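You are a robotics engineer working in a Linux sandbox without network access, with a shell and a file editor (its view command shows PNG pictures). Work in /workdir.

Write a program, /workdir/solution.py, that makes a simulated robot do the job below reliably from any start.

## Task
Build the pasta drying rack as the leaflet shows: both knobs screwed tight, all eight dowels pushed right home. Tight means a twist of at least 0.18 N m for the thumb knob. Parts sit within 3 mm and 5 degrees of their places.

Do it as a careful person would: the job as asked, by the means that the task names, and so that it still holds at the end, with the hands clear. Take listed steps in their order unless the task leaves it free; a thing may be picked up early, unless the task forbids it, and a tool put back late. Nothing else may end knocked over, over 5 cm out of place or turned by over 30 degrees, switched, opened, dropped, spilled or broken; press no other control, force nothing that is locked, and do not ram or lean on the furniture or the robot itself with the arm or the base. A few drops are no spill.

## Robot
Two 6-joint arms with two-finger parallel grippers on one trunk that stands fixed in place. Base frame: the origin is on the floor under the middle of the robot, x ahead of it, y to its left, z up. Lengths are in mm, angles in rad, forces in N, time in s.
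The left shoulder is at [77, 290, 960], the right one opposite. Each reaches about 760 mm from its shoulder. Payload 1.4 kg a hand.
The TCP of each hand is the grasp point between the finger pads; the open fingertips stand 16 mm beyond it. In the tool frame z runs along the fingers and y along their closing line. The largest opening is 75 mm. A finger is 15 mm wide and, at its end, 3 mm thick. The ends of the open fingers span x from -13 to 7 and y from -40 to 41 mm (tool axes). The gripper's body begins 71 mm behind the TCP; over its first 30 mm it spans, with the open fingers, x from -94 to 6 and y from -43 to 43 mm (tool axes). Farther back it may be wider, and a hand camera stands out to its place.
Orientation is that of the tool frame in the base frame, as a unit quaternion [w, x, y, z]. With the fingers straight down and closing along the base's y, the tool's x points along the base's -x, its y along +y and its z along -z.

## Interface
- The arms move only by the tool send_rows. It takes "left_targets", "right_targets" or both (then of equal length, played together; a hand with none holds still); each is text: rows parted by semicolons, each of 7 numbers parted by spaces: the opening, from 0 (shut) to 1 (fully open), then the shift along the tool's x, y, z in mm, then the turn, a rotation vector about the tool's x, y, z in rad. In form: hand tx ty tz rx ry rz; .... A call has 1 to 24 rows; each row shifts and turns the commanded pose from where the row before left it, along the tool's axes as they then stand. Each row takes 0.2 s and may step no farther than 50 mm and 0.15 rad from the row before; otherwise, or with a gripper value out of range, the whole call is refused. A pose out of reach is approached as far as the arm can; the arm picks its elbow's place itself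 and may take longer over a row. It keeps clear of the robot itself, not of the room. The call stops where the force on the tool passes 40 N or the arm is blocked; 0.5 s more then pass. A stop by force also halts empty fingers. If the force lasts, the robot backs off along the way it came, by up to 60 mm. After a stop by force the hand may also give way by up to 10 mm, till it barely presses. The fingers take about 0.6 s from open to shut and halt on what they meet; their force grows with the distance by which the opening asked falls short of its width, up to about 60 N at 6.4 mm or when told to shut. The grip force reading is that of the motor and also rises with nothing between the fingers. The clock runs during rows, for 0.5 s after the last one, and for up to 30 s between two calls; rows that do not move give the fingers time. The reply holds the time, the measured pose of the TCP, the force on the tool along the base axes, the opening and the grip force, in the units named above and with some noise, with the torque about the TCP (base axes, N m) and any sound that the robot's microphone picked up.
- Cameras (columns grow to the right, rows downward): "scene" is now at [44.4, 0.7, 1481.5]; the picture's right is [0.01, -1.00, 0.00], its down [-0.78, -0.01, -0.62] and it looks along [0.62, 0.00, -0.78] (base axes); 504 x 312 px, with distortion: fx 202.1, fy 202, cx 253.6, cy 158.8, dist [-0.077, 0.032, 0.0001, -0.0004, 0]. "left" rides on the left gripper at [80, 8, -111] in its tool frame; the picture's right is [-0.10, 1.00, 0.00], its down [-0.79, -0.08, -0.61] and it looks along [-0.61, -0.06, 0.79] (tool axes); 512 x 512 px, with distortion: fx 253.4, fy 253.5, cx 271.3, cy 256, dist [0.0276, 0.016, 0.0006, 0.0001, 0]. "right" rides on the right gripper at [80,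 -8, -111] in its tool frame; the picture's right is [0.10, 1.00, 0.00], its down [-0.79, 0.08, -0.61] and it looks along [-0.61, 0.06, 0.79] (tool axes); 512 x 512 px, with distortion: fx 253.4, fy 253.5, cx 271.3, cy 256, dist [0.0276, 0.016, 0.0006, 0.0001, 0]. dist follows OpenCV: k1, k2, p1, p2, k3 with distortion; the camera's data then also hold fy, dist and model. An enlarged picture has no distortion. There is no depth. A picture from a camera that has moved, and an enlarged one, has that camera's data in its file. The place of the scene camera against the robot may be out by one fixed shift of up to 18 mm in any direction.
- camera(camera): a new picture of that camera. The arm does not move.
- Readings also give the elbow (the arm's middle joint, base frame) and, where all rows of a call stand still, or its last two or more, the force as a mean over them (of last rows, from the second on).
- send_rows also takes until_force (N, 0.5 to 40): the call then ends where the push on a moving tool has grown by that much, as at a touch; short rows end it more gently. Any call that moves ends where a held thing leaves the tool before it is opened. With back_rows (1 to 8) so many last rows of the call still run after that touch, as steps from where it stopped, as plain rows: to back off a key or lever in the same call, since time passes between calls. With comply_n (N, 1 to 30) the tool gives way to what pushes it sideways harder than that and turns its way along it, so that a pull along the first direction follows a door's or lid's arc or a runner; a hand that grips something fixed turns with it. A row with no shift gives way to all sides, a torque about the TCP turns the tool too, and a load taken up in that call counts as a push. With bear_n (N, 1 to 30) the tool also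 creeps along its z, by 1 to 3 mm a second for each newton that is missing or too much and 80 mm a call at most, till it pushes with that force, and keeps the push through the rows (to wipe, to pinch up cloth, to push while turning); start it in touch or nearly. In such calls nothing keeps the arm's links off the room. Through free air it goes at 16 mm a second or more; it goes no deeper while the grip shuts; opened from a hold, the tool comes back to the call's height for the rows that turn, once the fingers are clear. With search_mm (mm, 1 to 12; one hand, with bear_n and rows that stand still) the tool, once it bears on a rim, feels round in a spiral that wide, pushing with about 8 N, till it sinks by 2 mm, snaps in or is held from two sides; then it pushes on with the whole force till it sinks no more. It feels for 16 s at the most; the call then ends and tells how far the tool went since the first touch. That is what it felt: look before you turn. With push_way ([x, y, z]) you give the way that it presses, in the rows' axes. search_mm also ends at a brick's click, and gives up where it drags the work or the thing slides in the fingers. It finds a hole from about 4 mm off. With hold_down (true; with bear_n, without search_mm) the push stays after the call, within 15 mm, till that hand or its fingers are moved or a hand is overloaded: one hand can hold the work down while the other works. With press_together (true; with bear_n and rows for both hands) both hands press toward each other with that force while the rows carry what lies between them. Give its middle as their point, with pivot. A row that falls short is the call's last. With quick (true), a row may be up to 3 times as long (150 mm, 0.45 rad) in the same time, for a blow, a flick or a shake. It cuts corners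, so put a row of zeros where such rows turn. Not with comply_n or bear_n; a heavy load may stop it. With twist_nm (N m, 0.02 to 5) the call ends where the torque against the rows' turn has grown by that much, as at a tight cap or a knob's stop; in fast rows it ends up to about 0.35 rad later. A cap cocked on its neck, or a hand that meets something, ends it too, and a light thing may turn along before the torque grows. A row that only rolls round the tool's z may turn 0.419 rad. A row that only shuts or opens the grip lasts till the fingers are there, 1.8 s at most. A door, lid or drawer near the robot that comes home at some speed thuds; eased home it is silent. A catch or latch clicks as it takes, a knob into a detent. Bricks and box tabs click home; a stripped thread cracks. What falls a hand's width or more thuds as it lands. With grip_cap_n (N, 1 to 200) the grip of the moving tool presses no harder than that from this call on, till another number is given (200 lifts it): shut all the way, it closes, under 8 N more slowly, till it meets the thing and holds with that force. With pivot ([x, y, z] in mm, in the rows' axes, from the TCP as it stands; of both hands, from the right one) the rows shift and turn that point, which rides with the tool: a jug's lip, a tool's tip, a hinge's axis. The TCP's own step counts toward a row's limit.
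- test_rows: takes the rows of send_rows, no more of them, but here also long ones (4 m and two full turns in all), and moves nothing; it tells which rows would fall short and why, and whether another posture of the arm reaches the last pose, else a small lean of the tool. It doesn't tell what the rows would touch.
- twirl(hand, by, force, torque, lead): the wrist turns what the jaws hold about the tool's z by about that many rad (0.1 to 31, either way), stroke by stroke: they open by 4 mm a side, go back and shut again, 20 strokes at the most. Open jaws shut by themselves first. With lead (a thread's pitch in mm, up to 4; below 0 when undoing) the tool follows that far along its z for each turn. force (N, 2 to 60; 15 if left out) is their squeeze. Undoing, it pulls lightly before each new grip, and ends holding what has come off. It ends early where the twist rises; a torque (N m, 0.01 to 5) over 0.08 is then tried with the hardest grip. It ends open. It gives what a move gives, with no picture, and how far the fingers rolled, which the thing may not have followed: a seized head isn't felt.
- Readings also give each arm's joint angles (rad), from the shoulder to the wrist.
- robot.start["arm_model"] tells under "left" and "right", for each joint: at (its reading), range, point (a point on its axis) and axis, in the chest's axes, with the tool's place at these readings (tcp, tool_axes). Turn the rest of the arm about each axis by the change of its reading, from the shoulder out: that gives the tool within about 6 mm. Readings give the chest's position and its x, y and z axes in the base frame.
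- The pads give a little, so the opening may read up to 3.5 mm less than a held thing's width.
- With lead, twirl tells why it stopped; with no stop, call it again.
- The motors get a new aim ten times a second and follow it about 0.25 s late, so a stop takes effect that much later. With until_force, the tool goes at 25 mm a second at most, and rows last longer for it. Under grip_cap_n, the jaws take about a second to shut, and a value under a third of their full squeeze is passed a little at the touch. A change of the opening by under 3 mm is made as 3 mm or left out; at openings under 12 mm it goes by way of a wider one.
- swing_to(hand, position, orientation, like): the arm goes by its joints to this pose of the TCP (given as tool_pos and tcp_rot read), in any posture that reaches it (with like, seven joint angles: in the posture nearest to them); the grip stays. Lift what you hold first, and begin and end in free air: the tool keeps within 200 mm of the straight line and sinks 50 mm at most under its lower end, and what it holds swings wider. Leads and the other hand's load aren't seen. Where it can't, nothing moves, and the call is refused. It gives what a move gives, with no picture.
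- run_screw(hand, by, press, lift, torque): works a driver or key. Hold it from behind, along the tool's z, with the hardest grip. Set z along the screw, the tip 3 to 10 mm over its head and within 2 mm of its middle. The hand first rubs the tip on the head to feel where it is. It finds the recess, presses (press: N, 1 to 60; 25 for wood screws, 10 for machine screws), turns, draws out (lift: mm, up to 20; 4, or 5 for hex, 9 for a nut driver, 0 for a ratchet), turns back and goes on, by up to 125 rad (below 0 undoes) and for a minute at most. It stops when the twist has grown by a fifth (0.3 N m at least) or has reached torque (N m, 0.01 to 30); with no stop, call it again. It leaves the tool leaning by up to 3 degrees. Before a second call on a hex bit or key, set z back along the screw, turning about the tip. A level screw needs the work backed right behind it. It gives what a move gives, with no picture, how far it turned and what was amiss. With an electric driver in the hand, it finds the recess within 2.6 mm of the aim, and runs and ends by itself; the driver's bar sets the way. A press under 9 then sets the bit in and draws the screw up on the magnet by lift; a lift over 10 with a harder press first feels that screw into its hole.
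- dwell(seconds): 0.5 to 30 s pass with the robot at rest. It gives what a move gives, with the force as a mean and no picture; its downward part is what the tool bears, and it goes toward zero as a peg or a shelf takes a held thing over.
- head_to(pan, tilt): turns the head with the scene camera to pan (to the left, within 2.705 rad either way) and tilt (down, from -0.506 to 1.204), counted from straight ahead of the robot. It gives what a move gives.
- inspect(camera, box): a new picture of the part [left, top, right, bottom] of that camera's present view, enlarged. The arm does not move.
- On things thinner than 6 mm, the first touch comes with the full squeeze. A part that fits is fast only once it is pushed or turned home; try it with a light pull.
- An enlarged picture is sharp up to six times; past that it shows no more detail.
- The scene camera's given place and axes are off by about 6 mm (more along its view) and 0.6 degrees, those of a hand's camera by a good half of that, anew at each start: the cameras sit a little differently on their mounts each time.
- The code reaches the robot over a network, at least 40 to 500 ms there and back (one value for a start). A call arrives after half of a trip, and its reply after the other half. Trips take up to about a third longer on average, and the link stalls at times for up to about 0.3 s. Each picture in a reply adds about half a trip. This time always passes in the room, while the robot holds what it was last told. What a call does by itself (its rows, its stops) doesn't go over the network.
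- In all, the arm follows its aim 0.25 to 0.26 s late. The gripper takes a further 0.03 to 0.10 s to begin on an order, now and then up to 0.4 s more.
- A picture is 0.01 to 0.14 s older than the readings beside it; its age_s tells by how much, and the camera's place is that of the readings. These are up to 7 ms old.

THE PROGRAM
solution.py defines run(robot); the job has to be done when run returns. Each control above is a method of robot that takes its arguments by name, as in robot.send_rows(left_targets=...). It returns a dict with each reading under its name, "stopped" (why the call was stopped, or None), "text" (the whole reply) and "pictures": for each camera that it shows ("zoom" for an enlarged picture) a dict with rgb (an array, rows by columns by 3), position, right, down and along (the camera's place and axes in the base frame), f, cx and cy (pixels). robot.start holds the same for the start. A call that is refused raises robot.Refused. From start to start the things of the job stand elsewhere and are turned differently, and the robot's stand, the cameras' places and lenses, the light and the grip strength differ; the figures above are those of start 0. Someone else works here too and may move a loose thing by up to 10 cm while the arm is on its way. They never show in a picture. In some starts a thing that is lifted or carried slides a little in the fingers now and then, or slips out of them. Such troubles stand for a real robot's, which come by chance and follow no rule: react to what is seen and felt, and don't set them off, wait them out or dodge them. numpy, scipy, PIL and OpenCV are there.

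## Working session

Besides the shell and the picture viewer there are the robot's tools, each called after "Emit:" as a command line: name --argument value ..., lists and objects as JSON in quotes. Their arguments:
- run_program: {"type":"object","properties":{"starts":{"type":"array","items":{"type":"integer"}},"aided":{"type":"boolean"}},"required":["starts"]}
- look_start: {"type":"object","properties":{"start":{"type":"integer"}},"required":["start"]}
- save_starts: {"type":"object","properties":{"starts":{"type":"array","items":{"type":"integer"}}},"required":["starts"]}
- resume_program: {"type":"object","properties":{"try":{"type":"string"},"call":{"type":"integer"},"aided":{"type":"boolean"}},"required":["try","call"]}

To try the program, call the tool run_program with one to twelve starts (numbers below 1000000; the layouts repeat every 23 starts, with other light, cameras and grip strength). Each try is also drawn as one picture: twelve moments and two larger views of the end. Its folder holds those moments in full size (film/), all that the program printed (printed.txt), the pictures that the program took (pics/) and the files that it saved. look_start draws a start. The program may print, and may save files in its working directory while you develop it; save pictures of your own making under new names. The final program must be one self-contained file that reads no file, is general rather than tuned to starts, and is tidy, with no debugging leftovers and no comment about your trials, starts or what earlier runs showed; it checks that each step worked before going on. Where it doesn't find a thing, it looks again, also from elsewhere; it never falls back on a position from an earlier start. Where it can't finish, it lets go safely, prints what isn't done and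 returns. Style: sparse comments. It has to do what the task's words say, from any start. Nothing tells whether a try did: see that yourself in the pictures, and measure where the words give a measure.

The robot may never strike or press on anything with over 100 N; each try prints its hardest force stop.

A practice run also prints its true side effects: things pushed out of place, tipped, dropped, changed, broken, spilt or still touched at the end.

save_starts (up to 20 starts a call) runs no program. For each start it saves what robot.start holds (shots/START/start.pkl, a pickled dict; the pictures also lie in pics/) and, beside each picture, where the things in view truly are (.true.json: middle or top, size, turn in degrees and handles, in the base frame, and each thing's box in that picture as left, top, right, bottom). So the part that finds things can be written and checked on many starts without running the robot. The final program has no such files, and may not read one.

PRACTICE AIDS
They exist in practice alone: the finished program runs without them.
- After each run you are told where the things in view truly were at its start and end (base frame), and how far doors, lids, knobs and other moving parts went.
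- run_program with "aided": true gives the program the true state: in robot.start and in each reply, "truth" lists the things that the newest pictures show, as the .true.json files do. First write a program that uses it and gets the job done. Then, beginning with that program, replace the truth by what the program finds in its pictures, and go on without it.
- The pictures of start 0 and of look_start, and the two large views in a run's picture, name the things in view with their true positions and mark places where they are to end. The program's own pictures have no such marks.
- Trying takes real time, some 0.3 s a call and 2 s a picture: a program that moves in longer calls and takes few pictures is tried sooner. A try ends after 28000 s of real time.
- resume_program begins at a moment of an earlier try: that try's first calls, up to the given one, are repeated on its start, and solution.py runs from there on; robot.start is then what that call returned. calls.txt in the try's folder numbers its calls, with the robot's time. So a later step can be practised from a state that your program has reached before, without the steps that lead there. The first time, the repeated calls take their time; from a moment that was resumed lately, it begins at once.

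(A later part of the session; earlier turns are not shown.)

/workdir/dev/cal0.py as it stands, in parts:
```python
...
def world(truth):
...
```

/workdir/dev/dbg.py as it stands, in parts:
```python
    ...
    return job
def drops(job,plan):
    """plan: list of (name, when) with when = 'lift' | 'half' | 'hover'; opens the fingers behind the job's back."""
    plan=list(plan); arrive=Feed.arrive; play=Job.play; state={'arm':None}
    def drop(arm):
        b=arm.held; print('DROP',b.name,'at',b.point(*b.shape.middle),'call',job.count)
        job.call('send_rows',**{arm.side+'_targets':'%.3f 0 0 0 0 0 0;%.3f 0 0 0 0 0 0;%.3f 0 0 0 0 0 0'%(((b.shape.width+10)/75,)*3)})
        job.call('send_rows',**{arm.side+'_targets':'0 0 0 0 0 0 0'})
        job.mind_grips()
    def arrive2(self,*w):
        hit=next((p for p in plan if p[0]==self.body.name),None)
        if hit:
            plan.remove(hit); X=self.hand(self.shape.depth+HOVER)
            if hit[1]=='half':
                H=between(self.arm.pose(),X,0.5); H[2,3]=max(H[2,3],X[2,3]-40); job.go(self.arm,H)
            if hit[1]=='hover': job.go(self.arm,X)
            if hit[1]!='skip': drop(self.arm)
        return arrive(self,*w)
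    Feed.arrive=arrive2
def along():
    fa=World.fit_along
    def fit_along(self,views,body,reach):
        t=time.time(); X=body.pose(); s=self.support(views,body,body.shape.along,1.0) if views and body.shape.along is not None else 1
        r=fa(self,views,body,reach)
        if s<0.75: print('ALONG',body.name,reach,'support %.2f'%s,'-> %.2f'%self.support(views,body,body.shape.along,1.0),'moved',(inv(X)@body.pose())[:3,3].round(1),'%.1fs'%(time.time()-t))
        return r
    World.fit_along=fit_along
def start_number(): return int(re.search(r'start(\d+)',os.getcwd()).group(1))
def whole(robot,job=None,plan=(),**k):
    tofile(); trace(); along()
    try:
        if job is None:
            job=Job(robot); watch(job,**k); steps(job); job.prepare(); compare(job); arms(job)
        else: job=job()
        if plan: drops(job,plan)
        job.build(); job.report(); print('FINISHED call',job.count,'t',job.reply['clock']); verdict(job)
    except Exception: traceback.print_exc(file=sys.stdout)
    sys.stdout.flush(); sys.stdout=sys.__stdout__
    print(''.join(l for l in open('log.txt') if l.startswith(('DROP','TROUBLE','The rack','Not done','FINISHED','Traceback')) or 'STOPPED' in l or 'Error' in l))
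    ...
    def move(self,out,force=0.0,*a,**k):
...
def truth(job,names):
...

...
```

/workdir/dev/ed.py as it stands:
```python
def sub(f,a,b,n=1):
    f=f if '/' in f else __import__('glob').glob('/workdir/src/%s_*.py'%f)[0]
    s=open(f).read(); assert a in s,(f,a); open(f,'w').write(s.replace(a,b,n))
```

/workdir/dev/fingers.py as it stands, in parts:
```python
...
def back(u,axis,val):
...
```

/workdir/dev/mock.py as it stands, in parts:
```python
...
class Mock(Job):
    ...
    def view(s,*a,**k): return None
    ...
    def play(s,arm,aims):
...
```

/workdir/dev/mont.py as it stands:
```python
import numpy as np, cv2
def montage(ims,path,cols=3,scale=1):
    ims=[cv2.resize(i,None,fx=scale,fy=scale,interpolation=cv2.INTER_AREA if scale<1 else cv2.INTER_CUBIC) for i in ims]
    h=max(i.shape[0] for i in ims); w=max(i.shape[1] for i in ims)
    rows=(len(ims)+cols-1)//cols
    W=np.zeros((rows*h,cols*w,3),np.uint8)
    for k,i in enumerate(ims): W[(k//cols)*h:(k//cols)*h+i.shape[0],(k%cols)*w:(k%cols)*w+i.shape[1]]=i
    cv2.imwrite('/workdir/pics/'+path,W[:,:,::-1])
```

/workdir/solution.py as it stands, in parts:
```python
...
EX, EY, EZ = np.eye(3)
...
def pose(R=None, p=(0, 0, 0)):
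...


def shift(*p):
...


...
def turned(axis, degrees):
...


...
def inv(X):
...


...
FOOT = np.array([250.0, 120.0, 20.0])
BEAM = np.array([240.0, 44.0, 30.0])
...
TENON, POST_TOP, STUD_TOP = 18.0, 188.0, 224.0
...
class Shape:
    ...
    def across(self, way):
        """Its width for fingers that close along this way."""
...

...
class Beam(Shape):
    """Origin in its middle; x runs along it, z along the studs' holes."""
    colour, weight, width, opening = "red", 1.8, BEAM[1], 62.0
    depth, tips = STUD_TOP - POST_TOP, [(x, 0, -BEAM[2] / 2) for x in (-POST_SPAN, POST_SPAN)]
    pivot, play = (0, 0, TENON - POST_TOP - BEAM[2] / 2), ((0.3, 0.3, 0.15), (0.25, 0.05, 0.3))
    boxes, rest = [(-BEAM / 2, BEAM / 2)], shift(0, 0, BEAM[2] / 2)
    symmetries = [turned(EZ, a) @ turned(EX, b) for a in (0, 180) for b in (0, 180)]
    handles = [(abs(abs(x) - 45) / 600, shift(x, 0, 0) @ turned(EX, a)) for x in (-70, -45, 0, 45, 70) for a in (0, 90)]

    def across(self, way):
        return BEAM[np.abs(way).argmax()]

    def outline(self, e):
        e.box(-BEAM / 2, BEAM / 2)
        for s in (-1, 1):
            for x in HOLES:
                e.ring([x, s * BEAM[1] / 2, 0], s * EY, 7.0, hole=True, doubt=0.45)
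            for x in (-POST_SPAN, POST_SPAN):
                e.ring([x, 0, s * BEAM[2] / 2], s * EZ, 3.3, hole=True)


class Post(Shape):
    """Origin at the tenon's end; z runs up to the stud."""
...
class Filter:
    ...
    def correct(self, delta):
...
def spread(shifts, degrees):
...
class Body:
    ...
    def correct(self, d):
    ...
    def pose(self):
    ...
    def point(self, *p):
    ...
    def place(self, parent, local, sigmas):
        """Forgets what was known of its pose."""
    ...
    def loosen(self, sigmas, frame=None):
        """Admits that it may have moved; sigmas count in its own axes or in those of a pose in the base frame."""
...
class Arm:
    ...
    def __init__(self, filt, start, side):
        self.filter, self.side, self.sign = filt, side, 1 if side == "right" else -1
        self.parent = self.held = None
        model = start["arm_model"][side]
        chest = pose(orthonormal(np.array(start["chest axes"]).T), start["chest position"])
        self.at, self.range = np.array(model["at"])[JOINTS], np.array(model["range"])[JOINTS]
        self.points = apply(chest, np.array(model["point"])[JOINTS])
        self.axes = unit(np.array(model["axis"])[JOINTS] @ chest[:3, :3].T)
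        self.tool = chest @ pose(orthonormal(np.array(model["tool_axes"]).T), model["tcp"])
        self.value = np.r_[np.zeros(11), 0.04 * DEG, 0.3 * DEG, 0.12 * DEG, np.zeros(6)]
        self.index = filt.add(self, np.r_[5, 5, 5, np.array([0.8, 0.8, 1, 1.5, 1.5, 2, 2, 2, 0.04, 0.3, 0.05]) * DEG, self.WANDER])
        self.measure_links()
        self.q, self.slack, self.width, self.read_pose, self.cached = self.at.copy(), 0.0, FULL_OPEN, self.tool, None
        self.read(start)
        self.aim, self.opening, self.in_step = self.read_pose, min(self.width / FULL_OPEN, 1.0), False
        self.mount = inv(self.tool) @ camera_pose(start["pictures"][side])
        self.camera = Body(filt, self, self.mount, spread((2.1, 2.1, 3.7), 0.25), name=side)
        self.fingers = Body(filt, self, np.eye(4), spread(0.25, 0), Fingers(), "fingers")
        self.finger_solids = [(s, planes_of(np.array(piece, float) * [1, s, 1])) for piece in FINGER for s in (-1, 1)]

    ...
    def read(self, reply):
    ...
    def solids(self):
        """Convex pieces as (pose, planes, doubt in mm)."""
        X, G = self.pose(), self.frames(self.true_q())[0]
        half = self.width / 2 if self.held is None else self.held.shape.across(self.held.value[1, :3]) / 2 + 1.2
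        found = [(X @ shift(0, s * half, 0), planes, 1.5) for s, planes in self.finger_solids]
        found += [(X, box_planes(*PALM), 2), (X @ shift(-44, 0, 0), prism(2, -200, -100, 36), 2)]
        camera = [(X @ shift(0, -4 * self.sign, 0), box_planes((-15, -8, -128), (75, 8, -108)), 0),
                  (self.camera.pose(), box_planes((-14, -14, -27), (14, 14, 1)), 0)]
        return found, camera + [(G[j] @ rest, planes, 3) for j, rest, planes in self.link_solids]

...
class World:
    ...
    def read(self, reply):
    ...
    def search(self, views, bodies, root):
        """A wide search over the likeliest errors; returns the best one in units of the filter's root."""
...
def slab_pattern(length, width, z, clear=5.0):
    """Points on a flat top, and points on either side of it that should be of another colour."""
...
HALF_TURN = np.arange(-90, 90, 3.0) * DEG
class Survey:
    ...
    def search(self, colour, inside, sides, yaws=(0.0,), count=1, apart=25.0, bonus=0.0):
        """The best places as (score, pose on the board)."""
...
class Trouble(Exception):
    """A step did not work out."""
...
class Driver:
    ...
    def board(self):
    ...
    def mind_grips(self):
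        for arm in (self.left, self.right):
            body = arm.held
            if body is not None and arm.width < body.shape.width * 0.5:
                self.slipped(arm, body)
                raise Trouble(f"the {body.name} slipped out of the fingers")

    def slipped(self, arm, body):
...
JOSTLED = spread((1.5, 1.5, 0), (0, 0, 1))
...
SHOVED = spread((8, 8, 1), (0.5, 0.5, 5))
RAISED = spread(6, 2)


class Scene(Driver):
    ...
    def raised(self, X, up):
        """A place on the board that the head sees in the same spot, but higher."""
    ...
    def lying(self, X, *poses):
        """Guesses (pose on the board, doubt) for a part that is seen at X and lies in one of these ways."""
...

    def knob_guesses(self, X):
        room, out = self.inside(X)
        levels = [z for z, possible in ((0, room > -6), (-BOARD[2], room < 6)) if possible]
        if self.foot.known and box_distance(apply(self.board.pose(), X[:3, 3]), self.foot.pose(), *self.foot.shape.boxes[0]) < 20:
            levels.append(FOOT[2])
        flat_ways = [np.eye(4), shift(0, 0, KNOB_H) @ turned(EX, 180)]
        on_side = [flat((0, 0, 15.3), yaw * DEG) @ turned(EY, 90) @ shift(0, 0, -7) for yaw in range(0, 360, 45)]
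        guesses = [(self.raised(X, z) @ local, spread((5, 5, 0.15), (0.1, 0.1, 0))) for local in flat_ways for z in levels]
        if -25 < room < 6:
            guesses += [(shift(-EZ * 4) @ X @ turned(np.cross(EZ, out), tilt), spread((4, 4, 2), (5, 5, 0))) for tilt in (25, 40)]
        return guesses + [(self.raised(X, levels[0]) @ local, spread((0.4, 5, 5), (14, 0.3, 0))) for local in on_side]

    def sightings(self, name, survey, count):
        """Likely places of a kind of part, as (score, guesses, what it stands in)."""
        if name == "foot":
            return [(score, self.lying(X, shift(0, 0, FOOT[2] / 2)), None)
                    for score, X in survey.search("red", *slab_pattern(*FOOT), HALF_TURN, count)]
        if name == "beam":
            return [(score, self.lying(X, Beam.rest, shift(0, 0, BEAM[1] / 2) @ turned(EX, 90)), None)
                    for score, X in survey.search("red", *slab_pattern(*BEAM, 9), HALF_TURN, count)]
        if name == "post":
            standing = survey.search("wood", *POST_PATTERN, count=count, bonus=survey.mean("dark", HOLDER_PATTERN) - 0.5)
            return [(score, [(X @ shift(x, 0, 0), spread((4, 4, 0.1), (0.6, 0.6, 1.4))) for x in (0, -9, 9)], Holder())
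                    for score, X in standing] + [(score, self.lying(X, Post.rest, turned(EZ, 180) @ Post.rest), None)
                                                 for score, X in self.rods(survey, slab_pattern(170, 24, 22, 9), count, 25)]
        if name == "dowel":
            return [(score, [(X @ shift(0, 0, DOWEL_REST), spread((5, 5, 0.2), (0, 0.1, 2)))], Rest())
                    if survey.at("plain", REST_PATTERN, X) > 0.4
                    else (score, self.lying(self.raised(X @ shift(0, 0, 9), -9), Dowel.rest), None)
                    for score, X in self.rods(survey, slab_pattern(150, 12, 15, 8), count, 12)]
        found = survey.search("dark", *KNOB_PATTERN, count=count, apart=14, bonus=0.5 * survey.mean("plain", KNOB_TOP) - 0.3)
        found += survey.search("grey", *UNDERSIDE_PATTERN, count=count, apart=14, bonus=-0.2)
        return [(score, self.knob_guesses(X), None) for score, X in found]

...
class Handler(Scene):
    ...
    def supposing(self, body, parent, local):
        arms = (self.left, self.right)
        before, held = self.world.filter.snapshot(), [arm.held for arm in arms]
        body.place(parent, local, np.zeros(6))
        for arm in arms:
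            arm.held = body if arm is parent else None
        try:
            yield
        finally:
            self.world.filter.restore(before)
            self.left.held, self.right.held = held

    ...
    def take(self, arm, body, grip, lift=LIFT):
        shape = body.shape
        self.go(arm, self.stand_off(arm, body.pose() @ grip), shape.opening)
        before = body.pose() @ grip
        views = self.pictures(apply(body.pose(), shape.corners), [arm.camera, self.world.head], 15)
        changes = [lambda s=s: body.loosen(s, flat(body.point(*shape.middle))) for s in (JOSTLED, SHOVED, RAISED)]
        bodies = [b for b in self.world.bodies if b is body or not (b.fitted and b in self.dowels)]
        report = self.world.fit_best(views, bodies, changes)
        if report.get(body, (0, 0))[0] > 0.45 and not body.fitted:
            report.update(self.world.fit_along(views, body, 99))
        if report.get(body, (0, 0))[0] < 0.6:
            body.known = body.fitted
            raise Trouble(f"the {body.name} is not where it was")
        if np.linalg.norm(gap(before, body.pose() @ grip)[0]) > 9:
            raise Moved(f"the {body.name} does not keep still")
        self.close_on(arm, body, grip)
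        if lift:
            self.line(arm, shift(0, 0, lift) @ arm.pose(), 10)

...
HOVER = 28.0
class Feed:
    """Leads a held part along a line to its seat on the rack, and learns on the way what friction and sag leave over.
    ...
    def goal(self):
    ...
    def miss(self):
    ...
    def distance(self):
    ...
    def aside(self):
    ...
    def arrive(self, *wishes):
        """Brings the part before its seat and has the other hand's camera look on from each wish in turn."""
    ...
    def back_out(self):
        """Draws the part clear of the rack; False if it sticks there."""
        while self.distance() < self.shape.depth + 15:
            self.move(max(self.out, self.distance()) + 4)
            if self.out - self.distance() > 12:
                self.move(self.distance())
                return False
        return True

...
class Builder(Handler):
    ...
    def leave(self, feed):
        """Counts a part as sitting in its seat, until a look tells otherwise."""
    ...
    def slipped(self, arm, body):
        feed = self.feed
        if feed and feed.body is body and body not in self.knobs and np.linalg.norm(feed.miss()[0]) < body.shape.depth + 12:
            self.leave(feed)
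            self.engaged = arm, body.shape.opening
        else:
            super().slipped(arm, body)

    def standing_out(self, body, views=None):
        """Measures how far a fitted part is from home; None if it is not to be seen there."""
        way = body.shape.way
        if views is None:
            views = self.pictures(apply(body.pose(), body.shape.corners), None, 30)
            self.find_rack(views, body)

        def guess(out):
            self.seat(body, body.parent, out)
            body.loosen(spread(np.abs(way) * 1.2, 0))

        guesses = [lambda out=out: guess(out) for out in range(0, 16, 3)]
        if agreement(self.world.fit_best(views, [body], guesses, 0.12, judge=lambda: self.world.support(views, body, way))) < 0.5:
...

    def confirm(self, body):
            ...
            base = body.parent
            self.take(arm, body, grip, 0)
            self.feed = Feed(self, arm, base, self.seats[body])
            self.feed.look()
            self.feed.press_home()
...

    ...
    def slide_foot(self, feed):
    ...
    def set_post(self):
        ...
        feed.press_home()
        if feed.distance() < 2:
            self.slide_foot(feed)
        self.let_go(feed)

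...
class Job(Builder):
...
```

View /workdir/runs/059_start308/film.png

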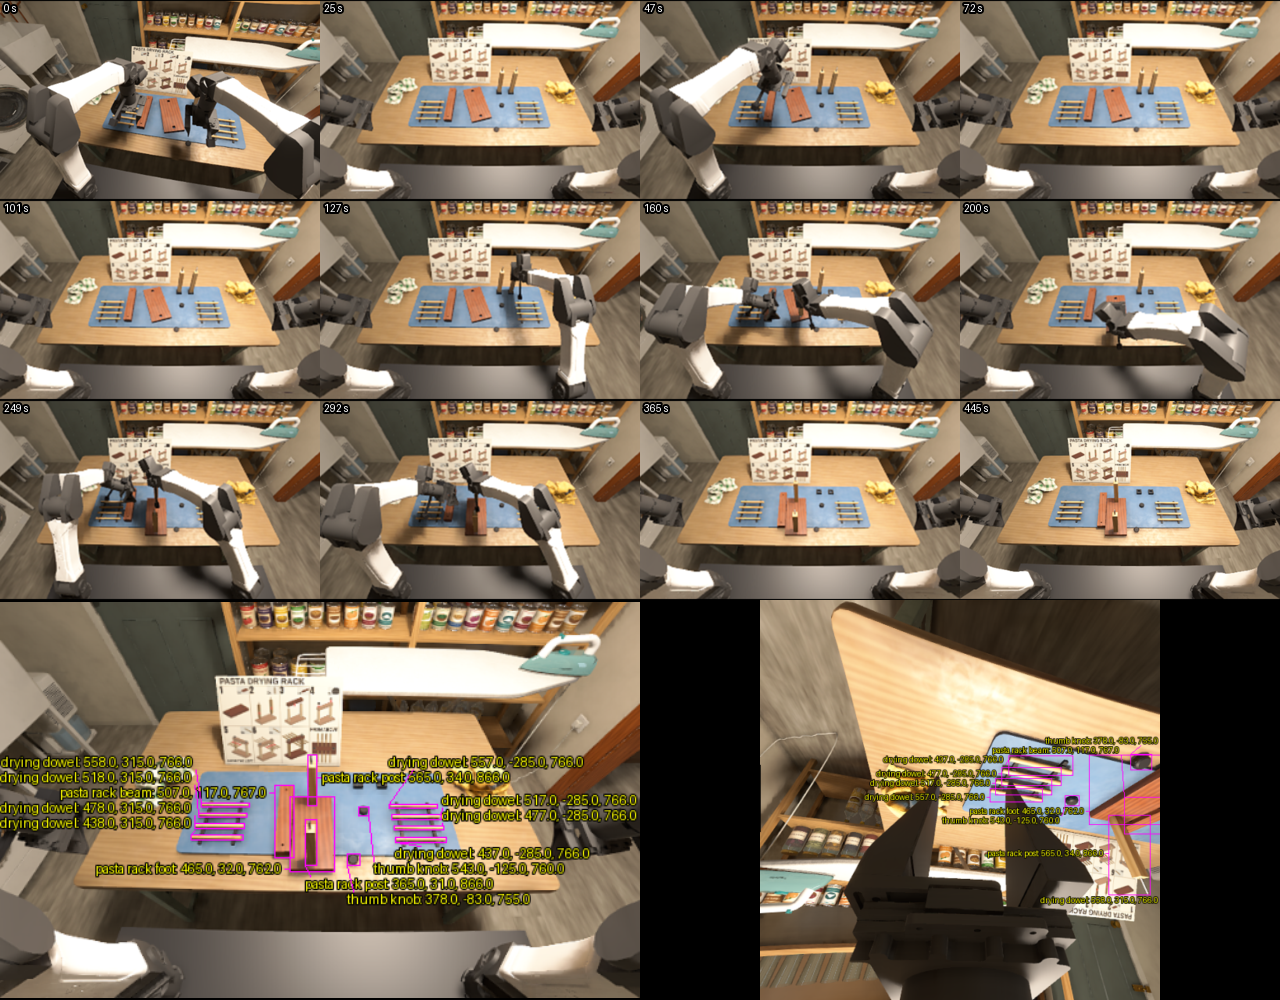

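```bash
cd /workdir; awk '/DROP/{f=1} f' runs/059_start301/log.txt | grep -v "^  fit\|F0 out\|F[0-9.]* out" | head -30 | cut -c1-200; echo; awk '/DROP/{f=1} f' runs/059_start304/log.txt | grep -v "F[0-9.]* out" | grep "sighting\|TROUBLE\|STEP\|plan\|fetch\|lay\|pass\|HEARD" | head -50 | cut -c1-200
```

```text
DROP post at [420.48  75.11 907.71] call 87
   at mind_grips:157 < drop:122 < arrive2:130 < set_post:227 < step:89 call 89
TROUBLE Trouble('the post slipped out of the fingers')
STEP recover [False] call 89 t 90 real 140
   sighting post 0.88 4 False 0.1 75 [ 630.51 -133.67  758.05] [ 0.97 -0.25 -0.  ]
   sighting post 0.69 3 True 0.18 162 [220.52 466.98 752.06] [ 0. -0.  1.]
   sighting post 0.65 3 True 0.52 99 [714.81 102.86 752.01] [-0.   -0.03  1.  ]
   sighting post 0.63 3 True 0.36 102 [749.2  196.28 752.05] [ 0. -0.  1.]
   sighting post 0.59 3 True 0.41 145 [219.4  375.05 752.06] [ 0. -0.  1.]
   sighting post 0.45 4 False 0.4 71 [838.46   3.16 758.05] [-0.99 -0.17  0.  ]
   sighting post 0.45 4 False 0.14 92 [454.   480.12 752.06] [ 0.83  0.55 -0.  ]
   sighting post 0.45 4 False 0.37 135 [749.58 649.72 752.05] [ 0.11 -0.99 -0.  ]
   sighting post 0.44 4 False 0.48 154 [665.67 300.22 765.18] [-0.05  1.    0.05]
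   sighting post 0.42 4 False 0.32 164 [ 216.46 -206.52  758.06] [ 0.01 -1.   -0.  ]
   sighting post 0.4 8 False 0.55 157 [675.25 199.19 764.91] [ 0.08 -1.   -0.04]
   sighting post 0.36 4 False 0.52 150 [700.07 470.84 752.69] [ 0.01 -1.   -0.  ]
ALONG dowel 99 support 0.74 -> 0.74 moved [0. 0. 0.] 0.1s
ALONG dowel 99 support 0.70 -> 0.70 moved [0. 0. 0.] 0.1s
   sighting post 0.71 3 True 0.17 158 [220.58 459.04 752.13] [ 0. -0.  1.]
   sighting post 0.63 3 True 0.54 98 [705.55  87.48 752.12] [-0.   -0.01  1.  ]
   sighting post 0.61 3 True 0.4 145 [221.11 404.99 752.14] [ 0. -0.  1.]
   sighting post 0.59 3 True 0.37 102 [749.2  196.2  752.13] [ 0. -0.  1.]
   sighting post 0.46 4 False 0.42 79 [836.44   3.06 758.13] [-0.99 -0.17  0.  ]
   sighting post 0.45 4 False 0.52 131 [ 241.41 -413.68  760.01] [0.01 1.   0.  ]
   sighting post 0.45 4 False 0.43 172 [751.58 649.69 752.13] [ 0.11 -0.99 -0.  ]
   sighting post 0.43 4 False 0.48 195 [646.51 508.08 774.13] [ 0.17 -0.99 -0.  ]
   sighting post 0.4 4 False 0.56 164 [ 241.63 -297.54  761.61] [ 0.01  1.   -0.01]
   sighting post 0.4 8 False 0.5 177 [693.11  -5.65 754.66] [-0.05  1.    0.01]
   sighting post 0.38 4 False 0.54 189 [701.39 470.87 751.08] [ 0.01 -1.   -0.  ]
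   sighting post 0.32 4 False 0.41 32 [ 197.35 -330.58  758.18] [ 0.64 -0.77 -0.  ]

  [628] HEARD ['heard: thud']
TROUBLE Trouble('the dowel slipped out of the fingers')
STEP recover [False] call 629 t 820 real 935
   sighting dowel 0.96 2 False 1.0 62 [515.94 118.23 758.67] [0. 0. 1.]
STEP set_dowel [63.0, 1] call 648 t 824 real 948
   plan left dowel [366.86 300.53 766.68] [ 1.65 -0.    7.01] [ 0.26  0.   -0.97] 9
STEP confirm [] call 730 t 900 real 1033
STEP set_dowel [21.0, 1] call 732 t 900 real 1035
   plan left dowel [406.76 299.87 766.74] [ 1.65 -0.    7.01] [ 0.26  0.   -0.97] 8
STEP confirm [] call 804 t 961 real 1099
STEP set_dowel [-21.0, 1] call 806 t 961 real 1102
   plan left dowel [446.72 299.32 766.77] [ 1.65 -0.    7.01] [ 0.26  0.   -0.97] 8
STEP confirm [] call 879 t 1028 real 1172
STEP set_dowel [-63.0, 1] call 881 t 1028 real 1175
   fetch left dowel 5 [ 48.65   0.   -12.33] [-0.5   0.    0.87]
   at take:250 < fetch:173 < bring:55 < set_dowel:372 < step:89 call 884
TROUBLE Trouble('the dowel is not where it was')
STEP recover [False] call 884 t 1046 real 1198
   sighting dowel 0.79 2 False 0.95 58 [515.71 118.36 758.72] [0. 0. 1.]
STEP set_dowel [-63.0, 1] call 900 t 1051 real 1210
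   fetch left dowel 5 [ 50.74   0.   -11.5 ] [-0.64  0.    0.77]
   at take:250 < fetch:173 < bring:55 < set_dowel:372 < step:89 call 903
TROUBLE Trouble('the dowel is not where it was')
STEP recover [False] call 903 t 1072 real 1236
   sighting dowel 0.78 2 False 0.95 57 [515.71 118.37 758.7 ] [0. 0. 1.]
STEP set_dowel [-63.0, 1] call 919 t 1077 real 1249
   fetch left dowel 5 [  5.74   0.   -11.5 ] [-0.64  0.    0.77]
   at take:250 < fetch:173 < bring:55 < set_dowel:372 < step:89 call 922
TROUBLE Trouble('the dowel is not where it was')
STEP recover [True] call 922 t 1100 real 1279
   sighting dowel 0.79 2 False 0.95 58 [515.65 118.37 758.67] [0. 0. 1.]
STEP set_dowel [-63.0, 1] call 938 t 1106 real 1294
   fetch left dowel 5 [ 48.65   0.   -12.33] [-0.5   0.    0.87]
   at take:250 < fetch:173 < bring:55 < set_dowel:372 < step:89 call 941
TROUBLE Trouble('the dowel is not where it was')
STEP recover [False] call 941 t 1126 real 1319
   sighting dowel 0.78 2 False 0.95 58 [515.61 118.36 758.65] [0. 0. 1.]
STEP set_dowel [-63.0, 1] call 957 t 1132 real 1330
   fetch left dowel 5 [ 50.74   0.   -11.5 ] [-0.64  0.    0.77]
   at take:250 < fetch:173 < bring:55 < set_dowel:372 < step:89 call 960
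TROUBLE Trouble('the dowel is not where it was')
STEP recover [False] call 960 t 1154 real 1359
   sighting dowel 0.78 2 False 0.95 59 [515.36 118.35 758.65] [0. 0. 1.]
STEP set_dowel [-63.0, 1] call 976 t 1159 real 1370
   fetch left dowel 5 [ 50.74   0.   -11.5 ] [-0.64  0.    0.77]
   at take:250 < fetch:173 < bring:55 < set_dowel:372 < step:89 call 979
TROUBLE Trouble('the dowel is not where it was')
STEP recover [False] call 979 t 1180 real 1398
   sighting dowel 0.77 2 False 0.95 58 [515.57 118.39 758.65] [0. 0. 1.]
STEP set_dowel [-63.0, 1] call 995 t 1185 real 1412
```

View /workdir/runs/059_start301/film.png

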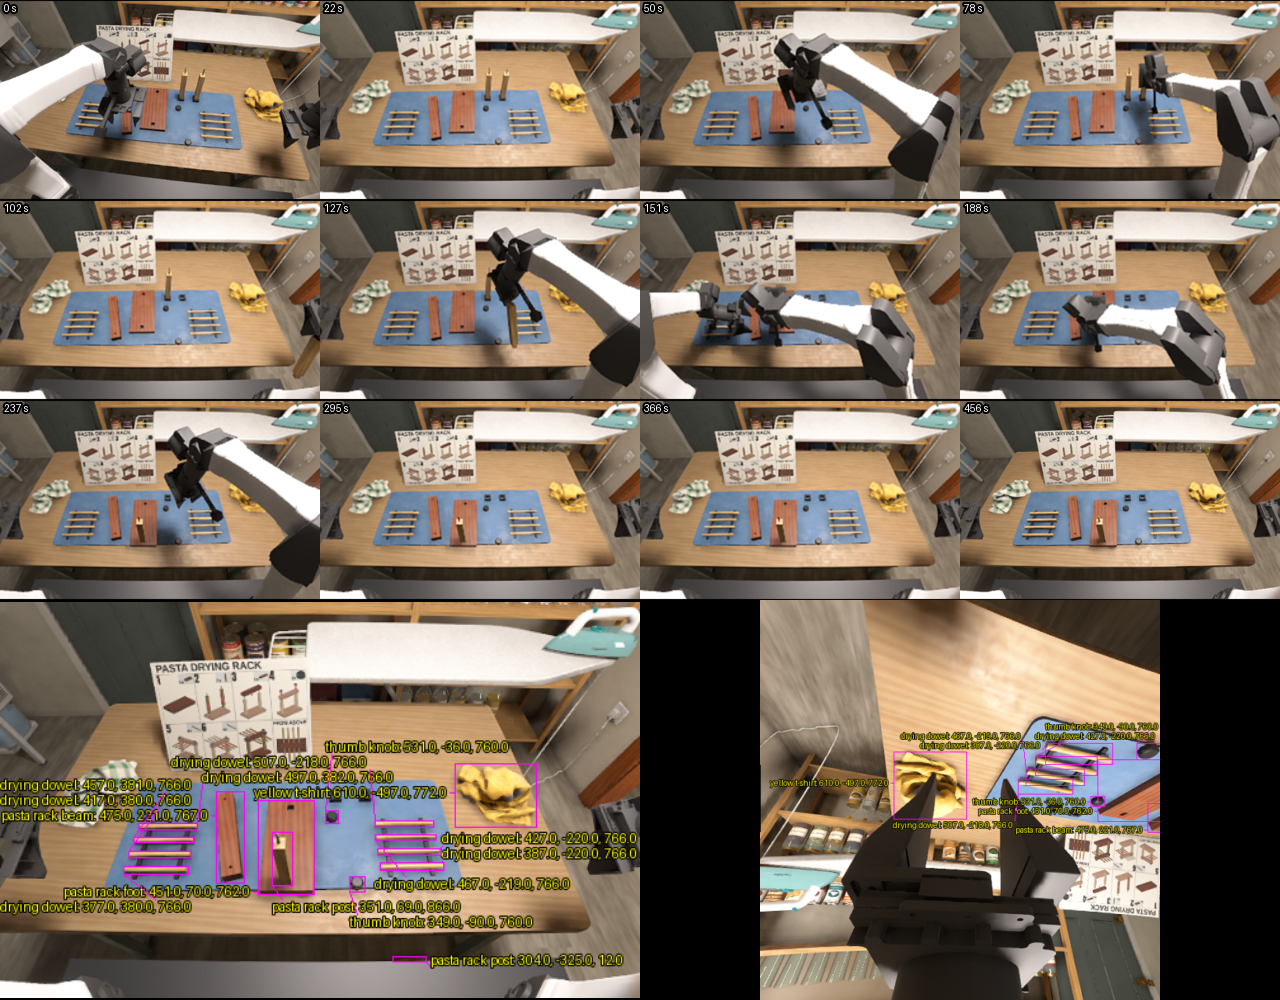

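```bash
cd /workdir; sed -n '86,92p' runs/059_start301/calls.txt | cut -c1-300; grep -n -B8 "at take:250" runs/059_start304/log.txt | head -24 | cut -c1-220; cat dev/show.py; awk '/call 995/{f=1} f' runs/059_start304/log.txt | head -14 | cut -c1-220
```

```text
86 85.0 s send_rows
87 87.7 s send_rows
88 89.1 s send_rows
89 90.1 s send_rows
90 94.3 s send_rows
91 95.1 s swing_to
92 95.1 s inspect
1081-  fit553 [881] l2+s5 t=1028 (0.1s) s=4.4 do:0.89/112
1082-  fit554 [881] l2+s5 t=1028 (0.2s) s=3.9 do:0.87/114
1083-   standing out dowel 0.83 1.0
1084-STEP set_dowel [-63.0, 1] call 881 t 1028 real 1175
1085-   fetch left dowel 5 [ 48.65   0.   -12.33] [-0.5   0.    0.87]
1086-  fit555 [884] l3+s5 t=1046 (0.3s) s=1.9 bo:0.93/5 fo:0.82/100 be:1.00/99 po:0.61/19 do:0.59/143 kn:0.95/67
1087-  fit556 [884] l3+s5 t=1046 (0.3s) s=2.4 bo:0.93/5 fo:0.76/99 be:1.00/99 po:0.67/19 do:0.59/148 kn:0.95/67
1088-  fit557 [884] l3+s5 t=1046 (0.3s) s=2.0 bo:0.93/5 fo:0.76/100 be:1.00/99 po:0.59/19 do:0.56/150 kn:0.95/67
1089:   at take:250 < fetch:173 < bring:55 < set_dowel:372 < step:89 call 884
--
1104-  fit570 [900] s5 t=1051 (0.0s) s=0.5 do:0.95/58
1105-  fit571 [900] s5 t=1051 (0.0s) s=0.4 do:0.95/60
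1106-   sighting dowel 0.79 2 False 0.95 58 [515.71 118.36 758.72] [0. 0. 1.]
1107-STEP set_dowel [-63.0, 1] call 900 t 1051 real 1210
1108-   fetch left dowel 5 [ 50.74   0.   -11.5 ] [-0.64  0.    0.77]
1109-  fit572 [903] l4+s5 t=1072 (0.3s) s=2.0 bo:0.89/3 fo:0.83/137 be:1.00/97 po:0.80/26 do:0.56/140 kn:0.96/67
1110-  fit573 [903] l4+s5 t=1072 (0.6s) s=2.0 bo:0.89/3 fo:0.82/137 be:1.00/97 po:0.80/26 do:0.59/138 kn:0.96/67
1111-  fit574 [903] l4+s5 t=1072 (0.5s) s=2.1 bo:0.89/3 fo:0.83/136 be:1.00/97 po:0.80/26 do:0.60/145 kn:0.96/67
1112:   at take:250 < fetch:173 < bring:55 < set_dowel:372 < step:89 call 903
--
1127-  fit587 [919] s5 t=1077 (0.1s) s=0.6 do:0.95/57
1128-  fit588 [919] s5 t=1077 (0.1s) s=0.5 do:0.98/59
1129-   sighting dowel 0.78 2 False 0.95 57 [515.71 118.37 758.7 ] [0. 0. 1.]
1130-STEP set_dowel [-63.0, 1] call 919 t 1077 real 1249
import sys,glob,cv2
from mont import montage
run=sorted(glob.glob("/workdir/runs/%s*"%sys.argv[1]))[0]
fs=[]
for a in sys.argv[2:]:
    if a.startswith('p'): fs+=sorted(glob.glob(run+'/pics/%03d_*.png'%int(a[1:])))
    elif '_' in a: n,i=a.split('_'); fs+=glob.glob(run+'/ov/%03d_%s.jpg'%(int(n),i))
    else: fs+=sorted(glob.glob(run+'/ov/%03d_*.jpg'%int(a)))
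print([f.split('/')[-1] for f in fs])
montage([cv2.imread(f)[:,:,::-1] for f in fs],'m.png',3 if len(fs)!=4 else 2)
STEP set_dowel [-63.0, 1] call 995 t 1185 real 1412
   fetch left dowel 5 [-48.65   0.    12.33] [ 0.5   0.   -0.87]
  fit657 [998] l4+s5 t=1207 (0.3s) s=1.7 bo:0.91/4 fo:0.82/103 be:1.00/95 po:0.75/19 do:0.58/146 kn:0.94/67
  fit658 [998] l4+s5 t=1207 (0.3s) s=2.2 bo:0.91/4 fo:0.81/103 be:1.00/95 po:0.75/19 do:0.64/150 kn:0.96/67
  fit659 [998] l4+s5 t=1207 (0.4s) s=1.7 bo:0.91/4 fo:0.82/103 be:1.00/95 po:0.70/19 do:0.59/146 kn:0.96/67
   plan left dowel [507.06 118.04 801.82] [-48.72  -3.78  10.4 ] [ 0.5   0.3  -0.81] 7
  fit660 [1008] s5+l3 t=1221 (0.2s) s=1.8 fo:0.89/140 be:0.84/112 po:0.98/59 po:0.98/87 kn:0.94/30
  fit661 [1008] s5+l3 t=1221 (0.2s) s=1.6 fo:0.89/140 be:0.84/112 po:0.96/60 po:0.98/87 kn:0.97/30
  fit662 [1008] s5+l3 t=1221 (0.2s) s=1.5 fo:0.89/140 be:0.84/112 po:0.96/60 po:0.98/87 kn:0.97/30
  fit663 [1008] s5+l3 t=1221 (0.1s) s=3.3 do:0.52/110
  fit664 [1008] s5+l3 t=1221 (0.1s) s=2.3 do:1.00/110
  fit665 [1008] s5+l3 t=1221 (0.2s) s=1.2 do:1.00/110
   look dist 51.0 aside [  8.2  -0.1 -20.6] doubt 0.32 in hand [-41.5   0.3  23.8] [  -5.4 -157.1  -27.5]
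  fit666 [1011] s5+l2+l6 t=1221 (0.4s) s=1.4 fo:0.92/134 be:0.91/126 po:0.91/67 po:0.97/78 kn:0.91/30
```

```bash
cd /workdir/dev; python3 show.py 059_start304 555 573; cd ..; grep -n "w [0-9]" runs/059_start301/log.txt | head -3
```

```text
['555_0.jpg', '555_1.jpg', '573_0.jpg', '573_1.jpg']
309:  [181] F0 out 38.0 dist 40.5 aside [-3.1 -0.5 -0. ] ang [-0.5  0.4  0.1] trim [0. 0. 0.] [0. 0. 0.] F [-3.5 -5.9 -1.1] w 23.4
310:  [182] F0 out 36.0 dist 37.6 aside [-0.4  2.3  0. ] ang [ 0.2 -0.2  0. ] trim [-1.1 -0.2 -0. ] [-0.2  0.1  0. ] F [-3.  -3.6 -1.6] w 23.4
311:  [183] F0 out 34.0 dist 37.1 aside [-0.2  2.2  0. ] ang [ 0.2 -0.3  0. ] trim [-1.3  0.6 -0. ] [-0.1  0.   0. ] F [ 0.  -0.5 -0.1] w 23.4
```

View /workdir/pics/m.png

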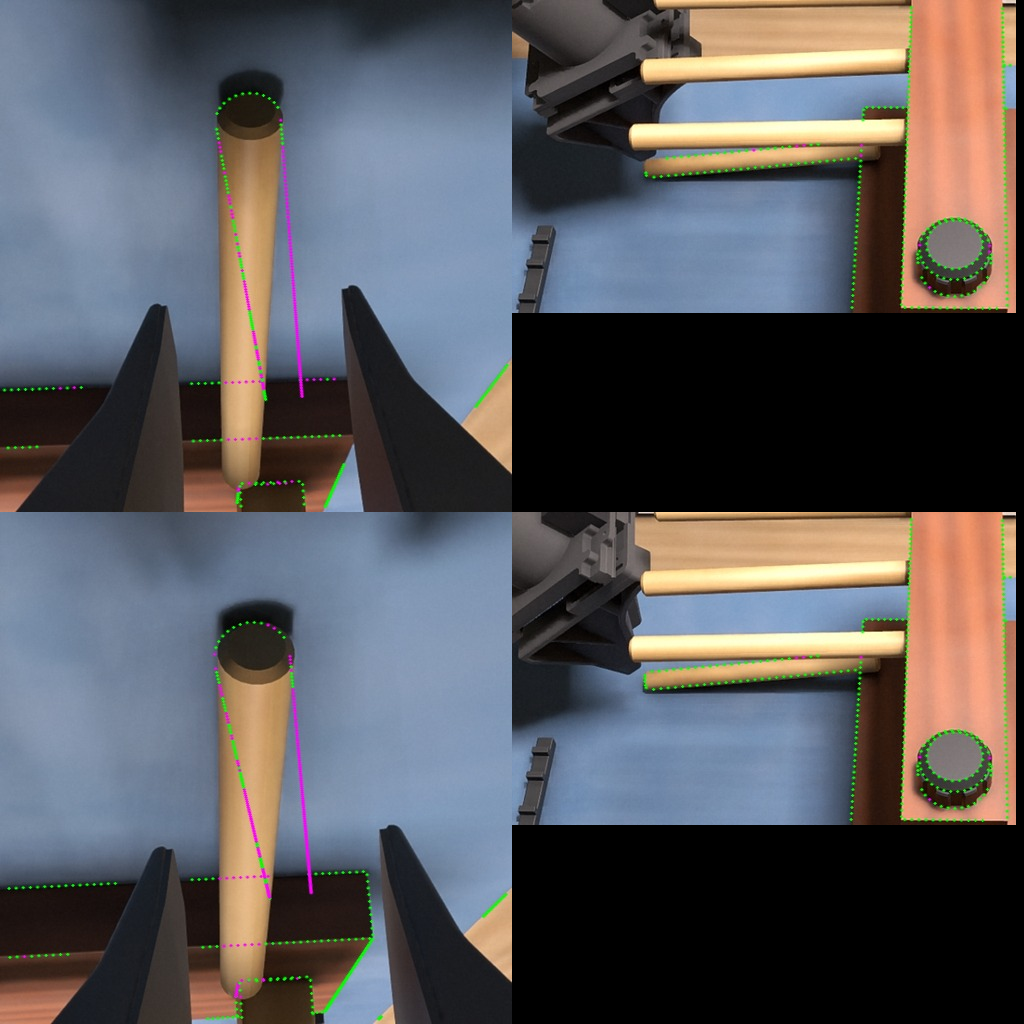

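```bash
cd /workdir; rm -rf bak/src_059; cp -r src bak/src_059; cat > /tmp/e.py <<'EOF'
from ed import sub
# grasp width
sub('d','''        self.parent = self.held = None
''','''        self.parent = self.held = None
        self.grasp = 0.0
''')
sub('d','''        half = self.width / 2 if self.held is None else self.held.shape.across(self.held.value[1, :3]) / 2 + 1.2
''','''        half = self.width / 2
        if self.held is not None:
            half = min(self.held.shape.across(self.held.value[1, :3]) / 2 + 1.2, half + 3)
''')
sub('g','''            if body is not None and arm.width < body.shape.width * 0.5:
                self.slipped(arm, body)
                raise Trouble(f"the {body.name} slipped out of the fingers")''','''            if body is not None and arm.width < arm.grasp * 0.5:
                self.slipped(arm, body)
                raise Trouble(f"the {body.name} slipped from the grip")''')
sub('i','''        arm.held = body

    def stand_off''','''        arm.held, arm.grasp = body, arm.width

    def stand_off''')
sub('k','''        feed = self.feed
        if feed and feed.body is body and body not in self.knobs and np.linalg.norm(feed.miss()[0]) < body.shape.depth + 12:
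            self.leave(feed)
            self.engaged = arm, body.shape.opening
        else:
            super().slipped(arm, body)
''','''        """A post may have been caught by its stud, and a part that was over its seat may have fallen into it."""
        feed, stud = self.feed, shift(0, 0, (POST_TOP + STUD_TOP) / 2)
        if body in self.posts and arm.width > 2:
            body.correct(np.r_[EZ * (inv(body.value) - stud)[2, 3], 0, 0, 0])
            body.loosen(spread((2, 2, 9), 3), body.pose() @ stud)
            arm.grasp = arm.width
        elif not feed or feed.body is not body or np.linalg.norm(feed.miss()[0]) > body.shape.depth + HOVER + 15:
            super().slipped(arm, body)
        else:
            self.engaged = arm, body.shape.opening
            if body in self.knobs:
                arm.held = None
                body.place(self.board, inv(self.board.pose()) @ feed.goal(), spread(1, 1))
            else:
                self.leave(feed)
''')
sub('k','for out in range(0, 16, 3)]','for out in np.arange(0, body.shape.depth + 1, 3)]')
sub('k','''            self.take(arm, body, grip, 0)
''','''            self.take(arm, body, grip, 0)
            body.fitted = False
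''')
sub('k','''        if feed.distance() < 2:
            self.slide_foot(feed)''','''        if feed.distance() < 2 and feed.arm.width > Post.width / 2:
            self.slide_foot(feed)''')
sub('j','''        while self.distance() < self.shape.depth + 15:
            self.move(max''','''        while self.distance() < self.shape.depth + 15 and np.linalg.norm(self.aside()) < 20:
            self.move(max''')
# shallow beam grips
sub('b','''    handles = [(abs(abs(x) - 45) / 600, shift(x, 0, 0) @ turned(EX, a)) for x in (-70, -45, 0, 45, 70) for a in (0, 90)]''',
'''    handles = [(abs(abs(x) - 45) / 600 + z / 80, shift(x, 0, 0) @ turned(EX, a) @ shift(0, 0, z))
               for x in (-70, -45, 0, 45, 70) for a in (0, 90) for z in (0, 12)]''')
# wider look before a grip
sub('h','''RAISED = spread(6, 2)
''','''RAISED = spread(6, 2)
TILTED = spread(8, 7)
''')
sub('i','''for s in (JOSTLED, SHOVED, RAISED)]''','''for s in (JOSTLED, SHOVED, RAISED, TILTED)]''')
sub('h','''            return [(score, self.lying(X, Beam.rest, shift(0, 0, BEAM[1] / 2) @ turned(EX, 90)), None)
                    for score, X in survey.search("red", *slab_pattern(*BEAM, 9), HALF_TURN, count)]
''','''            found = survey.search("red", *slab_pattern(*BEAM, 9), HALF_TURN, count)
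            if self.foot.known:
                on_foot = [self.foot.value @ shift(x, y, 0) for y in (-60, -40, 40, 60) for x in (0, -25, 25, -50, 50)]
                found += [(0.25, self.raised(X @ shift(0, 0, FOOT[2] / 2), -FOOT[2])) for X in on_foot]
            return [(score, self.beam_guesses(X), None) for score, X in found]
''')
sub('h','''    def knob_guesses(self, X):''','''    def beam_guesses(self, X):
        leaning = [(self.raised(X, 10) @ Beam.rest @ turned(EX, roll), spread((5, 5, 4), (8, 2, 3))) for roll in (-30, 30, -60, 60)]
        return self.lying(X, Beam.rest, shift(0, 0, BEAM[1] / 2) @ turned(EX, 90)) + leaning

    def knob_guesses(self, X):''')
s=open('dbg.py').read()
a=s.index('def drops(job,plan):'); b=s.index('def along():')
s=s[:a]+'''class Done(BaseException): pass
def drops(job,plan):
    """plan: list of (name, fraction of the way to the seat, or None to skip); opens the fingers behind the job's back."""
    plan=list(plan); arrive=Feed.arrive
    def arrive2(self,*w):
        hit=next((p for p in plan if p[0]==self.body.name),None)
        def play2(arm,aims):
            if arm is not self.arm or len(aims)<3: return Job.play(job,arm,aims)
            del job.play; b=arm.held; k=int(round(len(aims)*hit[1])); aims=aims+[aims[-1]]*max(0,k+4-len(aims))
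            if k: job.play(arm,aims[:k])
            print('DROP',b.name,hit[1],'at',b.point(*b.shape.middle),'call',job.count)
            arm.opening=(arm.width+10)/75; job.play(arm,aims[k:k+2]); arm.opening=0
            try: return job.play(arm,aims[k+2:])
            finally:
                job.view(job.world.head)
                print('DROP  width',arm.width,[(t['centre'],t['yaw'],t['tilt']) for t in job.truth.values() if t['name'].endswith(b.name) and (b.name!='dowel' or abs(t['centre'][2]-766)>1 and t['centre'][2]<940)],'foot',job.foot.point().round())
        if hit:
            plan.remove(hit)
            if hit[1] is not None: job.play=play2
        try: return arrive(self,*w)
        finally: job.__dict__.pop('play',None)
    Feed.arrive=arrive2
def shorten(job,skip=(),until=None):
    """Leaves out steps whose words hold one of these."""
    full=Job.to_do
    Job.to_do=lambda self:[s for s in full(self) if not any(w in s[0] for w in skip)]
'''+s[b:]
s=s.replace("def whole(robot,job=None,plan=(),**k):","def whole(robot,job=None,plan=(),skip=(),**k):").replace("        if plan: drops(job,plan)\n","        if plan: drops(job,plan)\n        if skip: shorten(job,skip)\n")
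open('dbg.py','w').write(s)
EOF
cd dev; python3 - < /tmp/e.py; cd ..; cat > dev/driver_drop.txt <<'EOF'
import sys; sys.path.insert(0,'/workdir/dev')
from dbg import *
def run(robot):
    n=start_number(); rng=np.random.default_rng(n)
    f=lambda: round(float(rng.choice([rng.uniform(0.1,0.95),1.0],p=[0.8,0.2])),2)
    plan=[('post',None)]*int(rng.integers(2))+[('post',f())]*(n%2)+[('beam',f()),('beam',f())]
    whole(robot,plan=plan,skip=('a knob','dowel','last look'))
EOF
cd dev;  PYTHONPATH=.:$PYTHONPATH timeout 300 python3 mock.py 16 3| tail -12; cd ..; cp dev/driver_drop.txt solution.py
```

```text
== 16 foot [461. -14. 762.] 0 calls 613 rows 2606 7s
   turned 36
   swing right 45.0 66.0 -6.0
   turned 66
   swing right 40.0 90.0 -3.0
== 3 foot [419.  -1. 762.] 0 calls 606 rows 2595 12s
   turned 66
   swing left 45.0 14.999999999999998 -81.0
   fetch right knob 6 [ 0.52  0.   20.11] [-0.34  0.   -0.94]
   lay down right knob [ 301.05 -144.62  752.5 ]
   turned 66
   swing left 40.0 -3.0 -96.0
```

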